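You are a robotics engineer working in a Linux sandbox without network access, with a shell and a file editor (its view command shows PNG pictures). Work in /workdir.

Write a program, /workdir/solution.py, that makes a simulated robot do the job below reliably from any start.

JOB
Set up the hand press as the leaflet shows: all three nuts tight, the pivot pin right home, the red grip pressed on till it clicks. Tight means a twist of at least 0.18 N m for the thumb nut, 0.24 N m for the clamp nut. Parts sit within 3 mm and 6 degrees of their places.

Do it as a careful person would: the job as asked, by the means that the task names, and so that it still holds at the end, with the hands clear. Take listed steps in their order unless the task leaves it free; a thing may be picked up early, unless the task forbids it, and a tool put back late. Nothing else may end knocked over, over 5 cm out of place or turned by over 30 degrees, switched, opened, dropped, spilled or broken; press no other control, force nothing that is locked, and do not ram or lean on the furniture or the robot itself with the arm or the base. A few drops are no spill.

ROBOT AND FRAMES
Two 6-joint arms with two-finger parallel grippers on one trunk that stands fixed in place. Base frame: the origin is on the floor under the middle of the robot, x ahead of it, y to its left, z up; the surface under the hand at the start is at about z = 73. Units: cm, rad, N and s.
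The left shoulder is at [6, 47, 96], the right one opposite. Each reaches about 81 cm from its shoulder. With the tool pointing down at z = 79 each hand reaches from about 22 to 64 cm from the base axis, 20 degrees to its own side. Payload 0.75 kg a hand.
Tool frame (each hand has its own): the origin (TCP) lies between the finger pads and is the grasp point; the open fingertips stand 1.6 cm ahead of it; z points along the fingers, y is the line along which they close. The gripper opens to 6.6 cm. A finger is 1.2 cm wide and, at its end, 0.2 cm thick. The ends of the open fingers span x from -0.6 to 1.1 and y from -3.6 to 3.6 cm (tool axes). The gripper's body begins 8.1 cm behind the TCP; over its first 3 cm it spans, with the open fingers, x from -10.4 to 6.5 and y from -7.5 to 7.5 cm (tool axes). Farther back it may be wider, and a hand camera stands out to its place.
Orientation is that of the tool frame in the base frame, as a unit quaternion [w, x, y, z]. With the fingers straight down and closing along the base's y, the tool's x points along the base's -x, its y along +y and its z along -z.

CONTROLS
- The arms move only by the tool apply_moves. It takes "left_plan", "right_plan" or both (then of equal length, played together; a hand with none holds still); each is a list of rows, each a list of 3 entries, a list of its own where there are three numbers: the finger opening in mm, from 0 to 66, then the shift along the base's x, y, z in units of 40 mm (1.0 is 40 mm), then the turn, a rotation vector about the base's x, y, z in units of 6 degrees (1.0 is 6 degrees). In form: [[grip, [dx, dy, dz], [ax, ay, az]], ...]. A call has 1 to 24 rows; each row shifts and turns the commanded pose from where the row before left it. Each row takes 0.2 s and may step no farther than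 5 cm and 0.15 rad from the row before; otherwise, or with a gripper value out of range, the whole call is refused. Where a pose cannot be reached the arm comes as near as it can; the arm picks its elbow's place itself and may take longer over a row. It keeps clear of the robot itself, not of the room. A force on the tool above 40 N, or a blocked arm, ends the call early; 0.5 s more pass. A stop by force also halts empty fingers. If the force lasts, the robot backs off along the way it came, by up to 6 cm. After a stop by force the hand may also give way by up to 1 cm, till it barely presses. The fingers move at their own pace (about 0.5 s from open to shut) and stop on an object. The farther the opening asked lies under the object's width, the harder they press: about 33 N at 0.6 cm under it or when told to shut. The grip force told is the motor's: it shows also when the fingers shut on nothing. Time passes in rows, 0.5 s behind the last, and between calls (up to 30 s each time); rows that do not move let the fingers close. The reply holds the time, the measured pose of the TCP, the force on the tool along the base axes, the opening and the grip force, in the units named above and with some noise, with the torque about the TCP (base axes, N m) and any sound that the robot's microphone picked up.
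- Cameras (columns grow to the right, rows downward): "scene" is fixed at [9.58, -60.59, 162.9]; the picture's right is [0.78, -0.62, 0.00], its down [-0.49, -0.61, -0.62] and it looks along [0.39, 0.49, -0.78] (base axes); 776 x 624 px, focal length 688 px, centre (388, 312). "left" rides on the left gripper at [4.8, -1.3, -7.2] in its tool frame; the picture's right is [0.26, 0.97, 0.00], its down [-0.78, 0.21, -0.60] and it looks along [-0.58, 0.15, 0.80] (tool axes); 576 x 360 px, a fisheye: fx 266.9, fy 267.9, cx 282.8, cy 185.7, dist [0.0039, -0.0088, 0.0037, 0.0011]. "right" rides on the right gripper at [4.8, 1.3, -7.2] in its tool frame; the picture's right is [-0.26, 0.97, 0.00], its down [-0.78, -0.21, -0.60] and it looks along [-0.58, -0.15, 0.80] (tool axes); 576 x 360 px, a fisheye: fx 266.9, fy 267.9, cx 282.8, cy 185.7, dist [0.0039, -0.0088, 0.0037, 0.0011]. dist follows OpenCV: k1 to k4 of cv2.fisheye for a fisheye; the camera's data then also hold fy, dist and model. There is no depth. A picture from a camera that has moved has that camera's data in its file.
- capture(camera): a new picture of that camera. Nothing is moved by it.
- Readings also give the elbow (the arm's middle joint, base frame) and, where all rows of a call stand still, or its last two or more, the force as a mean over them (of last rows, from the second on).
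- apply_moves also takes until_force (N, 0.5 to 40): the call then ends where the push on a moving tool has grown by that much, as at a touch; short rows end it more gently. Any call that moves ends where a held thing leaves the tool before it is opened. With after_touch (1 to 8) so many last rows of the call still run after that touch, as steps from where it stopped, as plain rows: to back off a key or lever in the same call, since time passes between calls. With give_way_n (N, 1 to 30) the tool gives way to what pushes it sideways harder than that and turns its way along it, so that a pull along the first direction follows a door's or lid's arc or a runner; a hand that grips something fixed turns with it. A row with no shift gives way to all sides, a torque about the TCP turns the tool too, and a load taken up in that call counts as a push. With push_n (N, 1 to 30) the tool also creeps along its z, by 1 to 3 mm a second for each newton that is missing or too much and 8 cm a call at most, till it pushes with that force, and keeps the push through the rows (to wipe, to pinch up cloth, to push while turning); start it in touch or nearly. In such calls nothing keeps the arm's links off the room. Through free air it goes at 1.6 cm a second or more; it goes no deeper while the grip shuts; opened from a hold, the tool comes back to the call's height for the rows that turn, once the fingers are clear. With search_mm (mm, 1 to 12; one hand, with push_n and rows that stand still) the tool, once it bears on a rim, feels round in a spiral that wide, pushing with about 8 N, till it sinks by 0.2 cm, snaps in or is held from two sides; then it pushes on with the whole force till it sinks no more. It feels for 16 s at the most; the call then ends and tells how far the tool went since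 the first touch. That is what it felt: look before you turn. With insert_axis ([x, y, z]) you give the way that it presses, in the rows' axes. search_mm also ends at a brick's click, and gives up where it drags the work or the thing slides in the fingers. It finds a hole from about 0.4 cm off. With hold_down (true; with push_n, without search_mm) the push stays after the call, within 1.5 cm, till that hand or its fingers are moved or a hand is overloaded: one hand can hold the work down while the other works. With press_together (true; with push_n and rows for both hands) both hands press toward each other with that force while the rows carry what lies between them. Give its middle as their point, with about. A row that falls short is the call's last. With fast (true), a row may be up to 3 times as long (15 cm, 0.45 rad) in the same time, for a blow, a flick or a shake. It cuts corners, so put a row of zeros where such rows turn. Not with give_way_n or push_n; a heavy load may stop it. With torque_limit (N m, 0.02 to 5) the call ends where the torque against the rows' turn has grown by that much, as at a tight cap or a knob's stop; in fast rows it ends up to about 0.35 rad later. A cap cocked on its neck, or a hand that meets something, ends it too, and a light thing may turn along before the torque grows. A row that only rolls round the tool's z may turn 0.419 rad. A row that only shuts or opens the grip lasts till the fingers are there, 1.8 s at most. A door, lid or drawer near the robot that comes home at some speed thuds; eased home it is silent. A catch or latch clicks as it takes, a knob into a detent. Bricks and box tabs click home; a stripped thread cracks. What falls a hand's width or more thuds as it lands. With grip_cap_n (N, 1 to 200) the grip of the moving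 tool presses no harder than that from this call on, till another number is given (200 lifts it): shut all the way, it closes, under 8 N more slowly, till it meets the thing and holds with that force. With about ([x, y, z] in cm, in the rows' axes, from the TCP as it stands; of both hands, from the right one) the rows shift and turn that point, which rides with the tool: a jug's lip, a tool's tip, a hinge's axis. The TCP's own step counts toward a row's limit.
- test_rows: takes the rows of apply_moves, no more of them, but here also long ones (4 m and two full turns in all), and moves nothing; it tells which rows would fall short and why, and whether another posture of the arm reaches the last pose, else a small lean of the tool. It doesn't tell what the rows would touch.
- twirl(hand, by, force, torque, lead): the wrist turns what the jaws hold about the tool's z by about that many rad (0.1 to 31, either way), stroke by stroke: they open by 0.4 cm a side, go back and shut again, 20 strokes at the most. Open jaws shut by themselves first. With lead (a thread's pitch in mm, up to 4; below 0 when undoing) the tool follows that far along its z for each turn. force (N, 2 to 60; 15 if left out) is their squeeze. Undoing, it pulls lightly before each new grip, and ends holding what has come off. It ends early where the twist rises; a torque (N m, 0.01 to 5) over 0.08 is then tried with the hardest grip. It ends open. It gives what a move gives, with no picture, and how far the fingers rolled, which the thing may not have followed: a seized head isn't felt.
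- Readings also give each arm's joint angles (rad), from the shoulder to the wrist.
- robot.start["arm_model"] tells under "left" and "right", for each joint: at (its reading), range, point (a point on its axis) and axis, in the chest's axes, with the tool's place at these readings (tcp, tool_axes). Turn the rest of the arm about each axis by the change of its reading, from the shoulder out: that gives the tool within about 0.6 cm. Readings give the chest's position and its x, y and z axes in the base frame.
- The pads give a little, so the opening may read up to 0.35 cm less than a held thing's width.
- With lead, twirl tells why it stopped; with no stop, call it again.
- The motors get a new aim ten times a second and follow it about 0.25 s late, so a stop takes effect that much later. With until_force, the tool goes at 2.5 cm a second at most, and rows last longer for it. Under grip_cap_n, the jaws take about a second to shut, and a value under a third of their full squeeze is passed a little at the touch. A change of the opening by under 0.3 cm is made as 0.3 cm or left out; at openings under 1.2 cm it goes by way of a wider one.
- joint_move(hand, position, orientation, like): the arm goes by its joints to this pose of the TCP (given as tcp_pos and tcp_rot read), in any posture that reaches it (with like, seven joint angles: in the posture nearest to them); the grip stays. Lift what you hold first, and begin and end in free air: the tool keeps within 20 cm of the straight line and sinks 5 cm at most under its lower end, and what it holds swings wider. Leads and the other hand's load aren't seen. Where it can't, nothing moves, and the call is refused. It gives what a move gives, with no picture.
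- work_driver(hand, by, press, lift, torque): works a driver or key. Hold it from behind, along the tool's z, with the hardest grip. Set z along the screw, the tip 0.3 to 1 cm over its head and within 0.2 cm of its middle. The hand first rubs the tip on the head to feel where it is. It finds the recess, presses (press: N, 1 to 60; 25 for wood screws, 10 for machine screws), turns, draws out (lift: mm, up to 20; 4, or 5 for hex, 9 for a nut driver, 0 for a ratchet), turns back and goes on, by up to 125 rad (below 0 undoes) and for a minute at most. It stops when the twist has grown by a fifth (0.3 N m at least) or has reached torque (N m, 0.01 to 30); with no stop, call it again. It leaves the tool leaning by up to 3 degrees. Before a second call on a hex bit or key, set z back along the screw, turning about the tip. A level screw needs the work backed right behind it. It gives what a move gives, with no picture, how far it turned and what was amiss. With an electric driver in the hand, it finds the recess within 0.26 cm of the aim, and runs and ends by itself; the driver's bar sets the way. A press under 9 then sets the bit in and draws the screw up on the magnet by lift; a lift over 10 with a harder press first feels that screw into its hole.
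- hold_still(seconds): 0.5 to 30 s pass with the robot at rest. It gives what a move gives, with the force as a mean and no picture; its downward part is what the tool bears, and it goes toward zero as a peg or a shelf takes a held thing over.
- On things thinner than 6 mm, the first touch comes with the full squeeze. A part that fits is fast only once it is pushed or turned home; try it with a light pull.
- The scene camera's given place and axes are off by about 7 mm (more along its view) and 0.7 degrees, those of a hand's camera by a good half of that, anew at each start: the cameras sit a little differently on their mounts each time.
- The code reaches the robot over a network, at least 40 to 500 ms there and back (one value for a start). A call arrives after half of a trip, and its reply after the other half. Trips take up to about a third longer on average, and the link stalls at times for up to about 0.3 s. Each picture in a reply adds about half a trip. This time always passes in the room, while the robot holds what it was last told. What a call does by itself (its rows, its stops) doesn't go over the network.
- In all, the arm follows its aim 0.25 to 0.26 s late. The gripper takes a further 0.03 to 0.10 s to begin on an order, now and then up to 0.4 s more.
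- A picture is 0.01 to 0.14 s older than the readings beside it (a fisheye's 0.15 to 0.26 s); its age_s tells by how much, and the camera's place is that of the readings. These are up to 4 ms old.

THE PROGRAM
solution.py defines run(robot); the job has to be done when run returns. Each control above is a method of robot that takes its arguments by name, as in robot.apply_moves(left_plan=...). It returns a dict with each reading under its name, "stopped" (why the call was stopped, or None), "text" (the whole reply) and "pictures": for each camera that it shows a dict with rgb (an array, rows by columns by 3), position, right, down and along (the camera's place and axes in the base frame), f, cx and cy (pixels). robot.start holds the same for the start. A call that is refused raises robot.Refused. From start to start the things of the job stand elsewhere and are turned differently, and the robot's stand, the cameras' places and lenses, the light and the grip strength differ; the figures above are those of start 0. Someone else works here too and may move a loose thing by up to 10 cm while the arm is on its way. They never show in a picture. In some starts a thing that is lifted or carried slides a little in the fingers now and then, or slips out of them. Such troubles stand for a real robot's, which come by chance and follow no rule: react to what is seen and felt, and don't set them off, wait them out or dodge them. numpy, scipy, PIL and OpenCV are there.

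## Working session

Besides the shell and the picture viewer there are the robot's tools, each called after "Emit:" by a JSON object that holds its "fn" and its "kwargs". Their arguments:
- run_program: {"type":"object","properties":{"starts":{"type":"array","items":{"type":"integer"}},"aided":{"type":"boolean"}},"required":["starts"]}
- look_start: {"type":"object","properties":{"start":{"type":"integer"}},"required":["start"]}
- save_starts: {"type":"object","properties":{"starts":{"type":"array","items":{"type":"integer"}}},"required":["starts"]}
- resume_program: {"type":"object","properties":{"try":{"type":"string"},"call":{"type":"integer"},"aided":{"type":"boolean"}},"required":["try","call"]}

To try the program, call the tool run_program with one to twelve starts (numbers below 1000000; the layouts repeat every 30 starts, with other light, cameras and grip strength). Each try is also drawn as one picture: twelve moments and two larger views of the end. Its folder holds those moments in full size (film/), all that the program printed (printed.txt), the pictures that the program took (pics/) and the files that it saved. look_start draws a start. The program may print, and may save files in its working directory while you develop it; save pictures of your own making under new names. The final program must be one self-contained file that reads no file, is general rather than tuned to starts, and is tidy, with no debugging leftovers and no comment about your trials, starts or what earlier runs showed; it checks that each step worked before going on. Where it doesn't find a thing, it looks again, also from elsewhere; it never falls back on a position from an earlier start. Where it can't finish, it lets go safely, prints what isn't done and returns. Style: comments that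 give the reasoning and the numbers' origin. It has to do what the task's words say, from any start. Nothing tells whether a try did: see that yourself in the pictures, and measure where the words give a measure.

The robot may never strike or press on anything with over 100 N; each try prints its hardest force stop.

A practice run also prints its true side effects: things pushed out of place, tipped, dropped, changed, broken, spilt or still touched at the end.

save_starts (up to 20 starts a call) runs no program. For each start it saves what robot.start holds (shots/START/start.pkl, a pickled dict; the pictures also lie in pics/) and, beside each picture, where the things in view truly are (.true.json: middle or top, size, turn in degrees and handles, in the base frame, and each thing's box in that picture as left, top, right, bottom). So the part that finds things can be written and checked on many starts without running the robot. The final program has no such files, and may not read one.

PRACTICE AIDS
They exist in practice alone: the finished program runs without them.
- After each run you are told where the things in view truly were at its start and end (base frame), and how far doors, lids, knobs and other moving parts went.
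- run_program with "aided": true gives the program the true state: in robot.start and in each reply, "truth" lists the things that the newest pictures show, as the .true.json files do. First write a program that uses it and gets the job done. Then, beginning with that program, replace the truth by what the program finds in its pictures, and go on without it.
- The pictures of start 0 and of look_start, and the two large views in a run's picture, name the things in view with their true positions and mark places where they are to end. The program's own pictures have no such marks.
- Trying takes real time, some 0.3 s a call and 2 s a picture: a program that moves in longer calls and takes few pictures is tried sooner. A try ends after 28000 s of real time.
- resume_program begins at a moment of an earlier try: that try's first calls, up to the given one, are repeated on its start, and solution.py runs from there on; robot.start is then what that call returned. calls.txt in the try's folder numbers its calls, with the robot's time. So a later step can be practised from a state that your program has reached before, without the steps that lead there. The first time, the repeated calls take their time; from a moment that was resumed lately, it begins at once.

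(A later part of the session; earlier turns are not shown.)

```bash
cd /workdir; cat src/j_hands.py
```

```text
# ---------------------------------------------------------------- choosing grips

@dataclasses.dataclass
class Carry:
    """One arm's way of taking a part from `start` to `end`, which may be its final place.

    To get at the part, the hand may have to be turned by `skew` from square, or open by only `gape`.
    """
    arm: Arm
    grasp: np.ndarray
    width: float
    start: np.ndarray
    end: np.ndarray
    final: bool
    skew: float = 0.0
    gape: float = NARROW


def twist(tools, skew):
    """The turn by `skew` about the upright line between the pads."""
    pads = place(tools, [Part.PAD_MIDDLE, 0, Part.BITES[1]])
    return pose(pads, about(Z, skew)) @ pose(-pads)


class Planner(Finder):
    LIFT = 3 * Z
    LEEWAYS = [(0, NARROW), (0, 0.5), *itertools.product(np.array([12, -12, 24, -24, 36, -36]) * DEG, (1.4, 2.2, 3.2))]

    def holds(self, arm, part, poses, grasps, widths, shift, skew=0.0, gape=NARROW):
        """The merit of each of the grasps (columns) at each pose (rows), and the best of the part's turns.

        The hand must be clear there, and the arm must also reach the pose moved by `shift`.
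        All poses have the same side up, so the first tells which grasps come from above.
        """
        in_part = part.symmetries[:, None] @ grasps
        rising = poses[0, 2, :3] @ in_part[..., :3, :3]
        slope = np.abs(rising[..., 1])
        from_above = (rising[..., 2] < 0.1) & (slope < np.minimum(slope.min() + 0.15 + 0.25 * (not part.round), 0.5))
        margin = 0.05 if gape < NARROW else part.finger_room
        merit = np.full((len(poses), *from_above.shape), -np.inf, np.float32)
        at = np.argwhere(np.broadcast_to(from_above & (widths + gape < OPEN + 0.01), merit.shape))
        for batch in np.array_split(at, len(at) // 2000 + 1) if len(at) else []:
            tools = poses[batch[:, 0]] @ in_part[batch[:, 1], batch[:, 2]]
            tools = twist(tools, skew) @ tools
            q, away, width = arm.solve(tools), arm.solve(shifted(tools, shift)), widths[batch[:, 2]]
            good = arm.reaches(q, 0.5 * DEG) & arm.reaches(away, DEG)
            for side in (1, -1) if skew else ():
                fingers = inv(poses[0]) @ tools[good] @ pose(np.outer(width[good] + gape, Y * side / 2))
                good[good] = part.shape.distance(place(fingers, FINGERTIP * [1, side, 1])).min(1) > 0.3
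            good[good] = self.clear(arm, q[good], margin, width[good] + gape, [part], alone=True)
            roomy = sum(0.4 * self.clear(arm, q[good], part.finger_room, width[good] + more, [part], alone=True, beside=0.6)
                        for more in (gape, WIDE))
            easy = sum(0.15 * arm.reaches(end[good], spare * DEG) for end in (q, away) for spare in (6, 14))
            # With a nearly straight elbow the hand is hard to steer and its force is read falsely.
            # The head needs 20 degrees more than a light part not to jam on its long way down the column.
            elbow = np.minimum(q, away)[good, 2] / DEG - 20 * (part.shape is HEAD and shift is not self.LIFT)
            easy -= np.interp(elbow, [22, 36, 55], [2, 0.6, 0])
            strain = arm.strain(q[good], part.shape is HEAD)
            easy -= 4 * np.maximum(strain - 0.93, 0) + 3 * (strain > 1) * (shift is self.LIFT)
            merit[tuple(batch[good].T)] = roomy + easy - 0.5 * tools[good, 2, 2] - 0.05 * np.abs(q[good, 5])
        return merit.max(1), merit.argmax(1)

    def rate(self, part, poses, shift, worth=None, leeway=()):
        """Merits and turns by pose, arm and grasp; with `worth` only for grasps that have any."""
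        merit = np.full((len(poses), 2, len(part.grasps)), -np.inf, np.float32)
        turn = np.zeros(merit.shape, np.int16)
        for a, arm in enumerate(self.arms):
            g = np.arange(len(part.grasps)) if worth is None else np.flatnonzero(worth[a] > -np.inf)
            if len(g) and len(poses):
                merit[:, a, g], turn[:, a, g] = self.holds(arm, part, poses, part.grasps[g], part.widths[g], shift, *leeway)
        return merit + np.float32(part.merits if worth is None else worth), turn

    def picks(self, part):
        """Merits and turns for lifting the part as it lies, with the least leeway that has a few; else None."""
        for leeway in self.LEEWAYS:
            (merit,), (turn,) = self.rate(part, part.pose[None], self.LIFT, leeway=leeway)
            if np.isfinite(merit).sum() > 1:
                return np.where(merit > merit.max() - 2.5, merit, -np.inf), turn, leeway

    def free_spots(self, part, shun=None):
        """For each side that it rests on safely, poses in which the part could wait on the board."""
        # The ram and the pin would topple off their tips, and the die may off its stem.
        for rest in part.rests[1:2] if part.shape in (RAM, PIN) else part.rests[1::-1] if part.shape is DIE else part.rests:
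            yaws = part.yaws(rest, 15)
            spots = grid(np.arange(-18, 9, 2), np.arange(-34, 35, 2), yaws)
            if shun is not None:
                spots = spots[norm((spots - shun)[:, :2], axis=1) > 14 + part.shape.radius]    # the hand's length
            spots = random.permutation(spots)[:3000]
            poses = pose(spots * [1, 1, 0], about(Z, spots[:, 2])) @ rest
            points = place(poses, part.shape.points) * [1, 1, 0]
            inside = outside(BOARD.solids[0].hull[:-2], points).max(1) < -1
            for share in (0, 0.5):      # if the base has been drawn aside, its way back stays free
                inside &= outside(BASE.solids[0].hull[:-2], points - share * self.base.pose[:3, 3]).min(1) > 2
            elbow_room = sum(self.relief([part]).room(points, margin) > -0.1 for margin in (2.0, 4.0)) * inside
            yield poses[np.argsort(-elbow_room, kind="stable")[:min(np.count_nonzero(elbow_room), 40 + 15 * len(yaws))]]

    def above(self, arm, tool, load, opening=None, alone=False):
        """Joint angles for the lowest pose straight over `tool` that leaves room to travel, or None."""
        q = arm.solve(shifted(tool, np.outer(np.arange(0, 18, 0.5), Z)))
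        q = q[np.minimum.accumulate(arm.reaches(q, -DEG) | (np.arange(len(q)) < 3))]
        for margin in (self.TRAVEL_ROOM, 1.0):
            free = self.clear(arm, q, margin, opening, load=load, alone=alone)
            if free.any():
                return q[free][0]

    def plan(self, part, final=True, shun=None):
        """The next carry: to the part's place if an arm can do that, else to where a new grip is taken."""
        def best(poses, merit, turn, final):
            for a, arm in enumerate(self.arms if part.shape is HEAD else []):
                # Too weak to lift it, the shoulder can only take it a short way, to where it needn't rise.
                i, g = np.nonzero(merit[:, a] > -np.inf)
                before = arm.solve(part.pose @ part.grasps[g])
                after = arm.solve(shifted(poses[i], (2.5 + final * part.standoff) * Z) @ part.grasps[g])
                weak, rising = arm.strain(before, True) > 1, after[:, 1] < before[:, 1] + DEG
                merit[i, a, g] -= np.where(weak & rising, np.inf, (0.4 + weak) * np.abs(after - before).max(1, initial=0))
            for i, a, g in np.argwhere(merit > -np.inf)[np.argsort(-merit[merit > -np.inf])[:300]]:
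                arm, grasp, opening = self.arms[a], part.grasps[g], min(OPEN, part.widths[g] + max(WIDE, leeway[1]))
                start, end = part.pose @ part.symmetries[first_turn[a, g]], poses[i] @ part.symmetries[turn[i, a, g]]
                rooms = [self.above(arm, twist(start @ grasp, leeway[0]) @ start @ grasp, None, opening, True)]
                with self.in_thought():
                    part.pose = end
                    rooms.append(self.above(arm, end @ grasp, None, opening, True))
                    part.pose, before = GONE, shifted(end, -final * part.standoff * part.way)
                    rooms.append(self.above(arm, before @ grasp, place(inv(grasp), part.shape.points), opening, True))
                if all(q is not None for q in rooms):
                    return Carry(arm, grasp, part.widths[g], start, end, final, *leeway)

        first, first_turn, leeway = self.picks(part) or (None,) * 3
        if leeway is None:
            raise NoWay(f"no hand can get at the {part.name}")
        with self.in_thought():
            for earlier in self.parts[:self.parts.index(part)]:
                earlier.pose = earlier.pose if earlier.fitted else earlier.goal
            last, turn = self.rate(part, part.short_of([part.slide]), (part.slide - part.standoff) * part.way)
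        last[last < last.max() - 1.0] = -np.inf     # rather a new grip than a poor one
        carry = final and not leeway[0] and best(part.goal[None], first + last - part.merits, turn, True)
        if carry:
            return carry
        spots, onward = [poses for poses in self.free_spots(part, shun) if len(poses)], last[0]
        for _ in range(2):
            useful = []
            for poses in spots:
                # Gripped askew, a part may or may not swing square, so it keeps its side up.
                allowed = not leeway[0] or angle((part.pose @ part.symmetries)[:, 2, :3], poses[0, 2, :3]).min() < 0.6
                # It won't land quite as planned, so there should be a choice of grips to go on with.
                merit = self.rate(part, poses, self.LIFT, onward)[0]
                worth = merit.max((1, 2)) - 3 / np.isfinite(merit).sum((1, 2)).clip(1)
                poses, worth = poses[worth > -np.inf], worth[worth > -np.inf]
                merit, turn = self.rate(part, poses, self.LIFT, first)
                carry = allowed and best(poses, merit + worth[:, None, None], turn, False)
                if carry:
                    return carry
                useful.append(self.rate(part, poses[:12], self.LIFT)[0])
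            onward = np.concatenate([last, *useful]).max(0)
        raise NoWay(f"there is no way to bring the {part.name} to its place")


# ---------------------------------------------------------------- picking up and setting down

class Hands(Planner):
    def hover(self, arm, tool):
        q = self.above(arm, tool, arm.load_points())
        if q is None:
            raise NoWay("no room above the place")
        self.travel(arm, q)

    def close_on(self, part, carry):
        arm, part.pose = carry.arm, carry.start
        self.park(self.other(arm))
        tool = twist(part.pose @ carry.grasp, carry.skew) @ part.pose @ carry.grasp
        roomy = self.clear(arm, arm.solve(tool)[None], part.finger_room, carry.width + WIDE, [part], beside=0.6)[0]
        arm.opening = min(OPEN, carry.width + max(WIDE * roomy, carry.gape))
        self.hover(arm, tool)
        self.confirm(part, self.look(arm))
        squared = twist(part.pose @ carry.grasp, carry.skew) @ part.pose
        # The fingers may touch from where their tips pass the part's top.
        mouth = place(squared, part.shape.vertices)[:, 2].max() - place(squared @ carry.grasp, FINGERTIP)[:, 2].min()
        if arm.feed(squared @ carry.grasp, -Z, min(0.8, mouth) if roomy else mouth, 0.12) < 0.5:
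            if mouth < 0.4:     # so flat a part is only caught by fingers that touch the ground
                arm.push(-Z, 1.5)
            arm.grip(0)
        if not (arm.opening == 0 and -0.45 < arm.width - carry.width < 0.45 + 3 * abs(carry.skew)):
            arm.grip(min(OPEN, max(arm.width, carry.width) + carry.gape))
            if not part.fitted:
                part.lose()
            raise Setback(f"the {part.name} isn't between the fingers")
        arm.in_hand = inv(arm.tool()) @ squared
        arm.in_hand = shifted(arm.in_hand, -Y * (arm.in_hand @ carry.grasp)[1, 3])     # the fingers centre it
        if carry.final:     # of the part's like turns, name the one that will lie as its goal does
            arm.in_hand = arm.in_hand @ inv(carry.end) @ part.goal
        if part in self.parts:
            arm.load, part.fast, part.fitted = part, part.fast and part.fitted, False

    def plan_slide(self, part, start, end):
        """A carry for sliding a part straight from one pose to another, or None."""
        (merit,), (turn,) = self.rate(part, end[None], (start - end)[:3, 3])
        merit = self.rate(part, start[None], self.LIFT, merit)[0][0]
        for a, g in np.argwhere(merit > -np.inf)[np.argsort(-merit[merit > -np.inf])[:100]]:
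            like = part.symmetries[turn[a, g]]
            if self.above(self.arms[a], start @ like @ part.grasps[g], None, OPEN, True) is not None:
                return Carry(self.arms[a], part.grasps[g], part.widths[g], start @ like, end @ like, part in self.parts)

    def take_hold(self, part):
        """Grip a part that stands short of home, to push it on."""
        carry = self.plan_slide(part, part.short_of(part.misfit(part.pose)[0]), part.goal)
        if not carry:
            raise NoWay(f"no hand can get at the {part.name}")
        self.close_on(part, carry)
        return carry.arm

    def fetch(self, part):
        """Get the part into a hand, in a grip with which it can be fitted. Returns that arm."""
        for _ in range(6):
            if part.pose is None:
                raise Setback(f"the {part.name} is not to be seen")
            if not self.picks(part):
                self.make_way(part)
                continue
            carry = self.plan(part)
            self.carry_out(part, carry)
            if carry.final:
                return carry.arm
        raise Setback(f"there is no good grip on the {part.name}")

    def carry_out(self, part, carry):
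        arm = carry.arm
        self.close_on(part, carry)
        height = arm.tool()[2, 3]
        self.rise(arm)
        if self.readings["stopped"] and arm.tool()[2, 3] < height + 0.5:
            if arm.laden:
                arm.expect_less()
            self.release(arm)
            raise Setback(f"the {part.name} doesn't come up")
        if not carry.final:
            self.set_down(arm, carry.end)

    def make_way(self, part):
        """Move what keeps the hands from a part: another loose part, or else the base while it is bare."""
        loose = [other for other in self.present([part, self.leaflet, *self.landmarks]) if not other.fitted]
        for other in sorted(loose, key=lambda other: norm(other.centre - part.centre))[:4]:
            with self.in_thought():
                other.pose = GONE
                helps = self.picks(part)
            if helps and self.picks(other):
                return self.carry_out(other, self.plan(other, final=False, shun=part.centre))
        for _, M, in_the_way in sorted(self.drags(part, loose), key=lambda drag: drag[0]):
            if not in_the_way:
                return self.drag_base(M)
            with contextlib.suppress(NoWay):
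                return self.carry_out(in_the_way[0], self.plan(in_the_way[0], final=False, shun=M[:3, 3]))
        part.lose()     # it may have been seen wrongly
        raise NoWay(f"no hand can get at the {part.name}")

    def drags(self, part, loose):
        """The poses of the base that would let a hand at the part, each with its cost and the parts in its way."""
        for length, bearing in grid([2.5, 5, 7.5, 10], np.arange(90, 271, 22.5) * DEG) if not self.parts[0].fitted else []:
            way = shifted(self.base.pose, np.outer(np.linspace(0.1, 1, 10), about(Z, bearing) @ X * length))
            swept = place(way, BASE.pieces[:, 0])
            in_the_way = [thing for thing in self.present([self.board, self.base, self.posts])
                          if thing.shape.distance(place(inv(thing.pose), swept.reshape(-1, 3))).min() < 1]
            if swept[..., 0].min() > BOARD_X[0] and len(in_the_way) < 3 and set(in_the_way) <= set(loose):
                with self.in_thought():
                    for thing in in_the_way:
                        thing.pose = GONE
                    handle = self.plan_slide(self.posts, self.base.pose, way[-1])
                    self.move(self.base, way[-3])       # it may stop a little short
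                    picks = handle and self.picks(part)
                if picks:
                    merit, _, (skew, _) = picks
                    yield len(in_the_way) + 2 * abs(skew) + 2 / np.isfinite(merit).sum() + length / 20, way[-1], in_the_way

    def drag_base(self, M):
        carry = self.plan_slide(self.posts, self.base.pose, M)
        if not carry:
            raise NoWay("no hand can get at the column")
        self.close_on(self.posts, carry)
        arm = carry.arm
        arm.withdraw(M @ inv(arm.in_hand), unit((M - self.base.pose)[:3, 3]), pace=0.4)
        self.move(self.base, levelled(arm.tool() @ arm.in_hand))
        arm.glide(arm.tool(), rest=True)    # take the tension out before letting go
        arm.grip(carry.width + WIDE)
        self.rise(arm)
        self.base_doubt = planar_doubt(5, 0.7)
        self.close_ups(BASE, self.base.pose)

    def lay_out(self):
        """While the base is bare, bring out the parts that no hand would get at when their turn comes."""
        def awkward(part):
            with self.in_thought():
                self.move(self.base, np.eye(4))
                for earlier in self.parts[:self.parts.index(part)]:
                    earlier.pose = earlier.goal
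                return not self.picks(part)

        self.take_stock()
        for part, _ in itertools.product(self.parts, range(6)):
            if awkward(part):
                self.carry_out(part, self.plan(part, final=False)) if self.picks(part) else self.make_way(part)
        for _ in range(2):
            if norm(step_to(self.base.pose, np.eye(4)) * [0, 0, 12, 1, 1, 0]) > 1.5:
                self.drag_base(np.eye(4))

    def set_down(self, arm, M):
        part = arm.load
        self.hover(arm, M @ inv(arm.in_hand))
        arm.feed(shifted(M @ inv(arm.in_hand), -0.3 * Z), -Z, 1.1, 0.2, force=3)
        self.release(arm)
        part.pose = part.laid_flat(part.pose, 0)
        self.rise(arm)
        self.check(part)

    def put_aside(self, arm):
        """Set the load down in the grip that it has, or let it go as low as the hand gets."""
        part = arm.load
        self.park(self.other(arm))
        for height, poses in itertools.product((0, 0.5, 1, 2.2), self.free_spots(part)):
            poses = shifted(poses, height * Z)
            merit, turn = self.holds(arm, part, poses, inv(arm.in_hand)[None], np.array([arm.width]), self.LIFT, gape=0.5)
            if arm.overstrained:
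                merit[arm.solve(shifted(poses @ inv(arm.in_hand), self.LIFT))[:, 1] < arm.q[1]] -= 5
            if np.isfinite(merit).any():
                return self.set_down(arm, poses[merit.argmax()] @ part.symmetries[turn.flat[merit.argmax()]])
        raise Setback(f"there is no place to put the {part.name} down")

    def rise(self, arm):
        """Straight up, till there is room to travel.

        Far out, friction may read as the robot's limit of 40 N and stop that. Then the shoulder
        lifts alone. Where it is too weak, the elbow does.
        """
        heights, shoulder, elbow = np.arange(1, 20, 0.5), np.eye(6)[1] / (UPPER_ARM + FOREARM), np.eye(6)[2] / FOREARM
        for joint in [elbow] if arm.overstrained else [None, shoulder, shoulder]:
            shifts = np.outer(heights, Z) if joint is None else place(
                arm.tool(arm.q - np.outer(heights, joint)) - arm.tool(), -WRIST_TO_TCP * Z)
            tools = shifted(arm.tool(), shifts)
            for margin in (self.TRAVEL_ROOM, 1.0):
                free = tools[self.clear(arm, arm.solve(tools), margin, load=arm.load_points())]
                if len(free):
                    arm.withdraw(free[0], Z) if joint is None else arm.glide(free[0])
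                    break
            if not self.readings["stopped"]:
                return

    def release(self, arm):
        part = arm.load
        if not arm.laden:       # a stall was then down to a weight that isn't reckoned with
            arm.strength = Arm.strength
        part.pose, arm.load = arm.tool() @ arm.in_hand, None
        arm.grip(min(OPEN, arm.width + NARROW + 0.2))

    def confirm(self, part, view):
        """A last check that nobody has moved the part, if the camera faces it."""
        M, evidence = self.refit(part, [view], planar_doubt(3, 0.25))
        if evidence.expected > 15 and not part.fitted:
            if evidence.support > 0.45:
                part.pose = M
            elif norm(part.centre - part.last_seen) > 0.4:      # else it was missed here once, and was there after all
                part.lose()
                raise Setback(f"the {part.name} is no longer where it was")

    def refit_hosts(self, part, views):
        """The head can swing by 3 degrees on the column, and the lever has some play in the head."""
        host = part.host
        if host in self.parts:
            self.refit_hosts(host, views)
            swing = carried_over(host.centre - host.pose[:3, 3])[:, 2] * DEG
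            starts = [host.pose @ pose(R=about(Z, yaw * DEG)) for yaw in ((0, 1.5, -1.5, 3, -3) if host.shape is HEAD else [0])]
            M, evidence = best_of(self.fit_part(host, M, views, planar_doubt(1, 0.1) + np.outer(swing, swing)) for M in starts)
            if evidence.support > 0.45:
                self.move(host, M)

    def measure_load(self, arm):
        """Fit the held part and its host to a picture from each hand, so that the arm's own errors cancel."""
        part, views = arm.load, [self.look(self.other(arm)), self.look(arm)]
        self.refit_hosts(part, views)
        # Between the pads a part can slide, and above all swivel.
        tool, play = views[1].tool, np.array([1.5 * DEG, 10 * DEG, 1.5 * DEG, 0.35, 0.1, 0.35]) * part.plainness
        spread = carried_over(part.centre - tool[:3, 3]) @ np.kron(np.eye(2), tool[:3, :3]) * (play + np.repeat([0, 0.05], 3))
        M, evidence = self.refit_widely(part, views, spread @ spread.T)
        if evidence.support < 0.4:
            raise Setback(f"the {part.name} has shifted in the fingers")
        part.pose, arm.in_hand = M, inv(tool) @ M
        return views, evidence
```

```bash
cd /workdir; cat src/i_seek.py src/k_fit.py
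```

```text
# ---------------------------------------------------------------- finding the loose parts

class Haze:
    """The space over the table in cells, each with the percentage of the views that see a colour through it."""
    CELL, CORNER, SIZE = 0.4, np.array([BOARD_X[0] - 4, -52, TABLE]), (124, 260, 28)
    RIM = 22            # cells; half the length of the longest part and a little more

    def __init__(self, views, things, floor):
        self.cells = grid(*[np.float32(start + self.CELL * np.arange(n)) for start, n in zip(self.CORNER, self.SIZE)])
        self.feet = self.cells.reshape(*self.SIZE, 3)[:, :, :1] * [1, 1, 0]
        self.things = [*things, Thing("drop", DROP, np.eye(4))]
        self.ground, self.sights, self.known = -floor.room(self.feet, 0), [], {}
        for view in views:
            self.add(view)

    def add(self, view):
        away = norm(self.cells - np.float32(view.pose[:3, 3]), axis=1)
        near = np.int32(np.flatnonzero(away < 52))
        pixels = np.vstack([np.int16(view.pixels(cells) + 0.5) for cells in np.array_split(self.cells[near], 16)])
        seen, (rows, columns) = lookup(view.open, pixels), view.lens.rays.shape[:2]
        self.sights.append(types.SimpleNamespace(
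            view=view, cells=near[seen], away=np.uint8(away[near[seen]]), rays=np.uint16(pixels[seen] // 3 @ [1, columns]),
            ranges=np.full(rows * columns, 99, np.uint8), colours=np.full(rows * columns, "wood", object)))
        for thing in self.things:
            self.cover(self.sights[-1], thing)

    def explain(self, thing):
        self.things.append(thing)
        for sight in self.sights:
            self.cover(sight, thing)

    def cover(self, sight, thing):
        """A known thing hides what is behind it, and its own colour is no sign of another."""
        camera, self.known = inv(thing.pose) @ sight.view.pose, {}
        rays, toward = sight.view.lens.rays.reshape(-1, 3) @ camera[:3, :3].T, thing.shape.centre - camera[:3, 3]
        near = np.flatnonzero(toward @ toward - (rays @ toward) ** 2 < (thing.shape.radius + 0.5) ** 2)
        for hull in grown([solid.hull for solid in thing.shape.solids], 0.3):
            enter, leave = passage(hull, camera[:3, 3], rays[near])
            hit = (enter > 0) & (enter < np.minimum(leave, sight.ranges[near]))
            sight.ranges[near[hit]], sight.colours[near[hit]] = enter[hit] + 1, thing.shape.colour

    def shares(self, colour):
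        if colour not in self.known:
            total, count = np.zeros((2, np.prod(self.SIZE)), np.float32)
            for s in self.sights:
                # Any thing's edges may glitter.
                telling = s.colours == "wood" if colour == "glitter" else (s.colours != colour) & (s.colours != "motley")
                weight = (s.away < (s.ranges * telling)[s.rays]) * (35 / np.float32(np.maximum(s.away, 20))) ** 2
                small = cv2.resize(s.view.likeness(colour), s.view.lens.rays.shape[1::-1], interpolation=cv2.INTER_AREA)
                total[s.cells] += weight * small.ravel()[s.rays]
                count[s.cells] += weight
            shares = np.int16(100 * total / (count + 0.4)).reshape(self.SIZE).transpose(2, 0, 1)
            self.known[colour] = np.pad(shares, [(0, 0)] + [(self.RIM, self.RIM)] * 2, "edge").copy()
        return self.known[colour]

    def guesses(self, part):
        """Poses in which the part's upper side has its colour and the air beside it hasn't.

        They come as a few for each place, and the best place first.
        """
        def mean_at(points):
            cells = np.round((points - TABLE * Z) / self.CELL).astype(int) + [self.RIM, self.RIM, 0]
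            cells = cells.clip(0, [2 * self.RIM, 2 * self.RIM, self.SIZE[2] - 1])
            return sum(shares[k, i:i + self.SIZE[0], j:j + self.SIZE[1]] for i, j, k in cells) // len(cells)

        shares, poses, contrasts = self.shares(part.shape.colour), [], []
        for rest in part.rests:
            top, beside = part.seen_from_above(rest)
            # It lies on the table, the board or the base, or up to 1 cm higher on a holder or an edge.
            for level, yaw in grid([TABLE, 0, 0.8, PLATE_TOP], part.yaws(rest, 12)):
                M, possible = pose(level * Z, about(Z, yaw)), np.abs(level - self.ground - 0.45) < 0.6
                contrasts.append(np.int8(mean_at(place(M, top)) - mean_at(place(M, beside))) * possible)
                poses.append(M @ rest)
        poses, contrasts = np.array(poses), np.array(contrasts)
        best = blurred(contrasts.max(0), 0.5)
        peaks = np.argwhere((best > 12) & (best == cv2.dilate(best, np.ones((9, 9)))))
        found = []
        for i, j in sorted(peaks, key=lambda peak: -best[tuple(peak)])[:6]:
            nearby = contrasts[:, max(i - 2, 0):i + 3, max(j - 2, 0):j + 3].max((1, 2)) / best[i, j]
            # Colour hardly tells a part from the same part turned end for end, and most stand upright.
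            nearby[part.turn_between(pose(R=about(Z, np.pi)) @ poses[nearby.argmax()], poses) < 5 * DEG] += 0.3
            nearby += 0.15 * poses[:, 2, 2]
            found.append([])
            while len(found[-1]) < 9 and nearby.max() > 0.7:
                M = poses[nearby.argmax()]
                found[-1].append(shifted(M, self.feet[i, j, 0]))
                nearby[part.turn_between(M, poses) < 40 * DEG] = 0
        return found


@dataclasses.dataclass
class Sighting:
    """A fit of a part at a place where its colour shows."""
    part: Part
    spot: np.ndarray
    pose: np.ndarray
    evidence: Evidence

    def overlaps(self, shape, M):
        return (shape.distance(place(inv(M) @ self.pose, self.part.shape.points)) < 0.2).mean() > 0.3


class Finder(Eyes):
    # The table ends 3.5 cm before the board; parts stand up to a hand's width behind and beside it.
    AREA = grid(np.arange(BOARD_X[0] - 3, BOARD_X[1] + 9, 3), np.arange(-45, 46, 3), [2.2])

    @property
    def floor(self):
        """The heights that parts may lie on. None lies behind the leaflet, though one may push it back a little."""
        behind = [] if self.leaflet.pose is None else [LEAFLET.solids[0].moved(shifted(self.leaflet.pose, 2 * X))]
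        return Relief([t.shape.solids[0].moved(t.pose) for t in (self.board, self.base)] + behind)

    def survey(self, area):
        """Pictures that show each point of the area two or three times."""
        views, wanted = [], np.full(len(area), 2.6)
        for arm in self.arms:
            own, cameras = np.array([self.nearer_arm(point) is arm for point in area]), []
            while (wanted[own] > 0.9).sum() > 2:
                patches = (norm(area[:, None] - area, axis=2) < 15) & own & (wanted > 0.5)
                patch = patches[(patches @ wanted ** 2).argmax()]
                self.park(self.other(arm))
                self.face(arm, area[patch], (26, 35), (48, 88), cameras[-1:])
                view = self.look(arm)
                cameras.append(view.pose)
                wanted[patch] -= 0.25       # so that points which no camera can see are given up
                if view.support > 0.55 or len(arm.sightings) > 5:
                    views.append(view)
                    wanted -= view.shows(area, self.hulls()) * above(-norm(area - view.pose[:3, 3], axis=1), -44, 5)
        return views

    def close_ups(self, shape, M, elevations=(35, 85)):
        points, views = place(M, shape.points), []
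        arm = self.nearer_arm(points.mean(0))
        self.park(self.other(arm))
        for _ in range(2):
            self.face(arm, points, (13 + shape.radius, 25 + shape.radius), elevations, [view.pose for view in views])
            views.append(self.look(arm))
        return views

    def locate(self, part, starts, views):
        """Fit a loose part: at rest on the floor, unless a raised or a leaning pose is plainly better."""
        def fit(start, doubt, count):
            return self.fit_part(part, self.search_part(part, start, views, doubt, count), views, doubt, (4, 3, 2, 2))

        def borne(M):   # it neither sinks into the floor nor floats higher than the holders would bear it
            return -0.25 < floor.room(place(M, part.shape.points), 0) < 1.35

        points, floor, hulls = place(starts[0], part.shape.points), self.floor, grown(self.hulls([part]), -0.3)
        views = [view for view in views if view.shows(points, hulls).mean() > 0.3]
        views = sorted(views, key=lambda view: norm(view.pose[:3, 3] - points.mean(0)))[:3]
        if not views:
            return starts[0], Evidence()
        shift = 0.25 + 0.06 * part.shape.radius
        free = best_of(fit(M, np.diag([10 * DEG] * 3 + [shift, shift, 0.4]) ** 2, 400) for M in starts)
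        levels = np.unique(-floor.room(place(free[0], part.shape.points[:, None]) * [1, 1, 0], 0).round(1))[:2]
        best = best_of(fit(part.laid_flat(M, level), planar_doubt(6, shift), 120)
                       for M in (*starts, free[0]) for level in levels)
        if free[1].merit > best[1].merit:
            raised = part.laid_flat(free[0], 0)
            raised[2, 3] += place(free[0] - raised, part.shape.centre)[2]
            for other in (fit(raised, planar_doubt(3, 0.2) + np.diag([0] * 5 + [0.04]), 120), free):
                if borne(other[0]) and other[1].merit > 1.15 * max(best[1].merit, 0) * borne(best[0]) + 2:
                    best = other
        return best if borne(best[0]) else (best[0], Evidence())

    def recognise(self, views):
        """Place the missing parts. Where several fit one place the best has it; doubtful ones get close-ups."""
        def seen_closely(spot):
            return any(norm(spot - other) < 4 for other in inspected)

        haze, sightings, inspected, depth = Haze(views, self.present([self.board]), self.floor), [], [], 2
        while self.missing and depth <= 6:
            for part in self.missing:
                for starts in haze.guesses(part)[:depth]:
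                    spot = place(starts[0], part.shape.centre)
                    if not any(s.part is part and norm(s.spot - spot) < 0.9 for s in sightings):
                        starts = starts if seen_closely(spot) else starts[:3 + 2 * (part.shape is SPRING)]
                        sightings.append(Sighting(part, spot, *self.locate(part, starts, views)))
                        if sightings[-1].evidence.support > 0.78:
                            break
            count, doubtful = len(self.missing), []
            for s in sorted(sightings, key=lambda s: -s.evidence.merit):
                rivals = [(t.shape, t.pose) for t in self.present(self.landmarks)] + [
                    (d.part.shape, d.pose) for d in doubtful]
                if s.part.pose is None and not any(s.overlaps(*rival) for rival in rivals):
                    close = seen_closely(s.spot)
                    # From afar, a short part that lies on its side looks much the same either way round.
                    upright = abs(s.pose[2, 2]) > 0.99 or s.part.shape is PIN
                    needed = 0.57 - 0.02 * depth if close else 0.68 if upright else 1
                    if s.evidence.found > needed * (s.evidence.expected + 8):
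                        s.part.pose = s.pose
                        haze.explain(s.part)
                    elif not close and s.evidence.support > 0.3:
                        doubtful.append(s)
            if len(self.missing) < count:
                continue
            if doubtful and len(inspected) < 2 * depth - 2:
                s = max(doubtful, key=lambda s: s.evidence.support)
                views, inspected = views + self.close_ups(s.part.shape, s.pose), inspected + [s.spot]
                for view in views[len(haze.sights):]:
                    haze.add(view)
                sightings = [other for other in sightings if norm(other.spot - s.spot) >= 4]
            else:
                depth += 2

    def find_all(self):
        self.find_press()
        views = self.survey(self.AREA)
        # The leaflet stands somewhere behind the board, and the arms must keep off it.
        doubt = planar_doubt(12, 4) + np.diag([0, 0, 0, 0, 25, 0]) ** 2
        M, evidence = self.locate_large(self.leaflet, pose([BOARD_X[1] + 8, 0, TABLE]), views, doubt)
        if evidence.support > 0.45:
            self.leaflet.pose = M
        self.ground = self.lay_out_room()
        self.recognise(views)

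    def take_stock(self):
        if len(self.missing) == len(self.parts):
            self.find_all()
        if self.missing:
            raise Setback(f"the {self.missing[0].name} is not to be seen")

    def find_again(self):
        """Search for what is missing, first round where it was. Other parts may have been moved as well."""
        for radius in (13, 99):
            if self.missing:
                views = self.survey(self.AREA[norm((self.AREA - self.missing[0].last_seen)[:, :2], axis=1) < radius])
                if views and self.leaflet.pose is not None:
                    M, evidence = self.fit_part(self.leaflet, self.leaflet.pose, views, planar_doubt(1, 0.5))
                    self.leaflet.pose = M if evidence.support > 0.45 else self.leaflet.pose
                for part in self.parts:
                    if part.pose is not None and not part.fitted:
                        evidence = self.fit_part(part, part.pose, views, planar_doubt(1, 0.1), (3, 2))[1]
                        if evidence.found < 0.42 * (evidence.expected - 15):
                            part.lose()
                if views:
                    self.recognise(views)

    def check(self, part):
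        """Look closely at a loose part that may have shifted."""
        starts = [turned(part.pose, about(Z, yaw * DEG), part.centre) for yaw in (0, 20, -20)]
        M, evidence = self.locate(part, starts, self.close_ups(part.shape, part.pose))
        if evidence.support < 0.5:
            part.lose()
            raise Setback(f"the {part.name} isn't where it was left")
        part.pose = M
# ---------------------------------------------------------------- fitting the parts

class Fitter(Hands):
    def tool_at(self, arm, gap):
        """The tool's pose with its load `gap` short of home."""
        return arm.load.short_of(gap) @ inv(arm.in_hand)

    def watch(self, arm, gap):
        """Bring the other hand's camera to where it sees the load from the side."""
        focus = place(arm.load.short_of(gap), arm.load.shape.points)
        self.face(self.other(arm), focus, (15, 26), (20, 60), [arm.camera(arm.q, arm.errors)])

    def line_up(self, arm):
        """Hold the load before its place and measure it. If it has swivelled, the hand may need another side."""
        part = arm.load
        for _ in range(3):
            self.park(self.other(arm))
            self.hover(arm, self.tool_at(arm, part.standoff))
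            arm.glide(self.tool_at(arm, part.standoff), rest=True)
            self.watch(arm, part.entry + 0.5)
            self.measure_load(arm)
            q = arm.solve(self.tool_at(arm, [part.slide, part.standoff]))
            if self.clear(arm, q, 0, arm.width + NARROW, [part], alone=True).all() and q[:, 2].min() > 30 * DEG:
                return
            merit, turn = self.holds(arm, part, part.short_of([part.slide]), inv(arm.in_hand)[None],
                                     np.array([arm.width]), (part.slide - part.standoff) * part.way, gape=0.5)
            if np.isinf(merit).all():
                break
            self.rise(arm)
            arm.in_hand = arm.in_hand @ inv(part.symmetries[turn.item()])
        raise Setback(f"the {part.name} sits askew in the fingers")

    def enter(self, arm):
        """Get the load started in its place."""
        part = arm.load
        depth = 0.2 if part.pitch else 0.4      # a nut's thread begins 2 mm inside it
        for _ in range(3):
            self.line_up(arm)
            one_way = arm.overstrained          # the shoulder couldn't lift the load for a fresh start
            for may_search in [part.shape is DIE] + [True] * (4 if one_way else 1):
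                goal, held = self.tool_at(arm, part.entry - depth), arm.load_points()
                self.jostle()
                if arm.feed(goal, part.way, depth, 0.6 * part.play) > 0.4 * depth and may_search:
                    arm.push(part.way, 3, search_mm=3)
                gone_on = (goal - arm.tool())[:3, 3] @ part.way <= 0.4 * depth
                self.measure_load(arm)          # resting on the rim, it shows its miss most plainly
                gave_way = norm(arm.load_points() - held, axis=1).max() > 0.3       # between the fingers
                slid_off = norm(np.cross((part.pose - part.goal)[:3, 3], part.way)) > 2 * part.play + 0.15
                if gone_on and not gave_way and not slid_off:
                    return self.park(self.other(arm))
                if gave_way and not one_way:
                    break
            if one_way:
                break
            self.draw_out(arm)
        raise Setback(f"the {part.name} won't go in")

    def draw_out(self, arm):
        part = arm.load
        gap, aside, _ = part.misfit(arm.tool() @ arm.in_hand)
        if aside < 1 and gap < part.standoff and not arm.overstrained:
            arm.withdraw(shifted(arm.tool(), (gap - part.standoff) * part.way), -part.way)
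        self.rise(arm)

    def seat(self, arm):
        """Guide a started load home, and a little beyond, so that it surely bears. A look will tell the rest."""
        def short(tool):
            return (self.tool_at(arm, part.slide - 0.2) - tool)[:3, 3] @ part.way

        part, line = arm.load, arm.tool(arm.planned)
        if short(arm.tool()) > 0.27:        # it has found its way by now, so it keeps to the line that it is on
            arm.feed(shifted(line, short(line) * part.way), part.way, part.standoff, 0.1)
        for force in (4, 6, 8, 10, 10):
            if short(arm.tool()) > 0.45:
                arm.push(part.way, force, search_mm=2)
        # Well on the column, the head stays by itself and can be taken hold of anew.
        if short(arm.tool()) > (part.entry - 1.5 if arm.laden else 0.6 * part.entry + 0.2):
            raise Setback(f"the {part.name} sticks on its way home")

    def press_till_click(self, arm):
        forces = [14, 19, 24, 30]       # push fits take up to 24 N
        while not any(sound in self.readings.get("heard", "") for sound in ("click", "snap")):
            if not forces:
                raise Setback(f"the {arm.load.name} doesn't click")
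            arm.push(arm.load.way, forces.pop(0), rows=12)
        arm.load.fast = True

    def examine(self, part):
        """Measure a part that has been let go in its place. Returns how far it is from home."""
        self.jostle()
        part.fitted = True      # so that it follows the base, should that have slid
        views = self.close_ups(part.shape, part.pose, (25, 60))
        self.refit_hosts(part, views)
        doubt = block_diag(np.eye(3) * (part.plainness * DEG) ** 2, 0.1 ** 2 * np.eye(3) + 0.1 * np.outer(part.way, part.way))
        M, evidence = best_of(self.fit_part(part, start, views, doubt)
                              for start in (part.pose, *part.short_of(np.arange(0, max(part.slide + 0.5, 7 * part.pitch), 0.3))))
        if evidence.support < 0.5:
            anyhow = self.refit(part, views, np.diag([15 * DEG * part.plainness] * 3 + [0.8] * 3) ** 2)
            M, evidence = anyhow if anyhow[1].support > evidence.support + 0.1 else (M, evidence)
        gap, aside, turn = part.misfit(M)
        if evidence.support < 0.48:
            part.lose()
        elif aside < 0.3 and turn < 6 * DEG and gap < part.entry + 0.1:
            self.move(part, M)
            return gap
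        elif not part.fast:
            part.pose, part.fitted = M, False
        raise Setback(f"the {part.name} isn't seen in its place")
```

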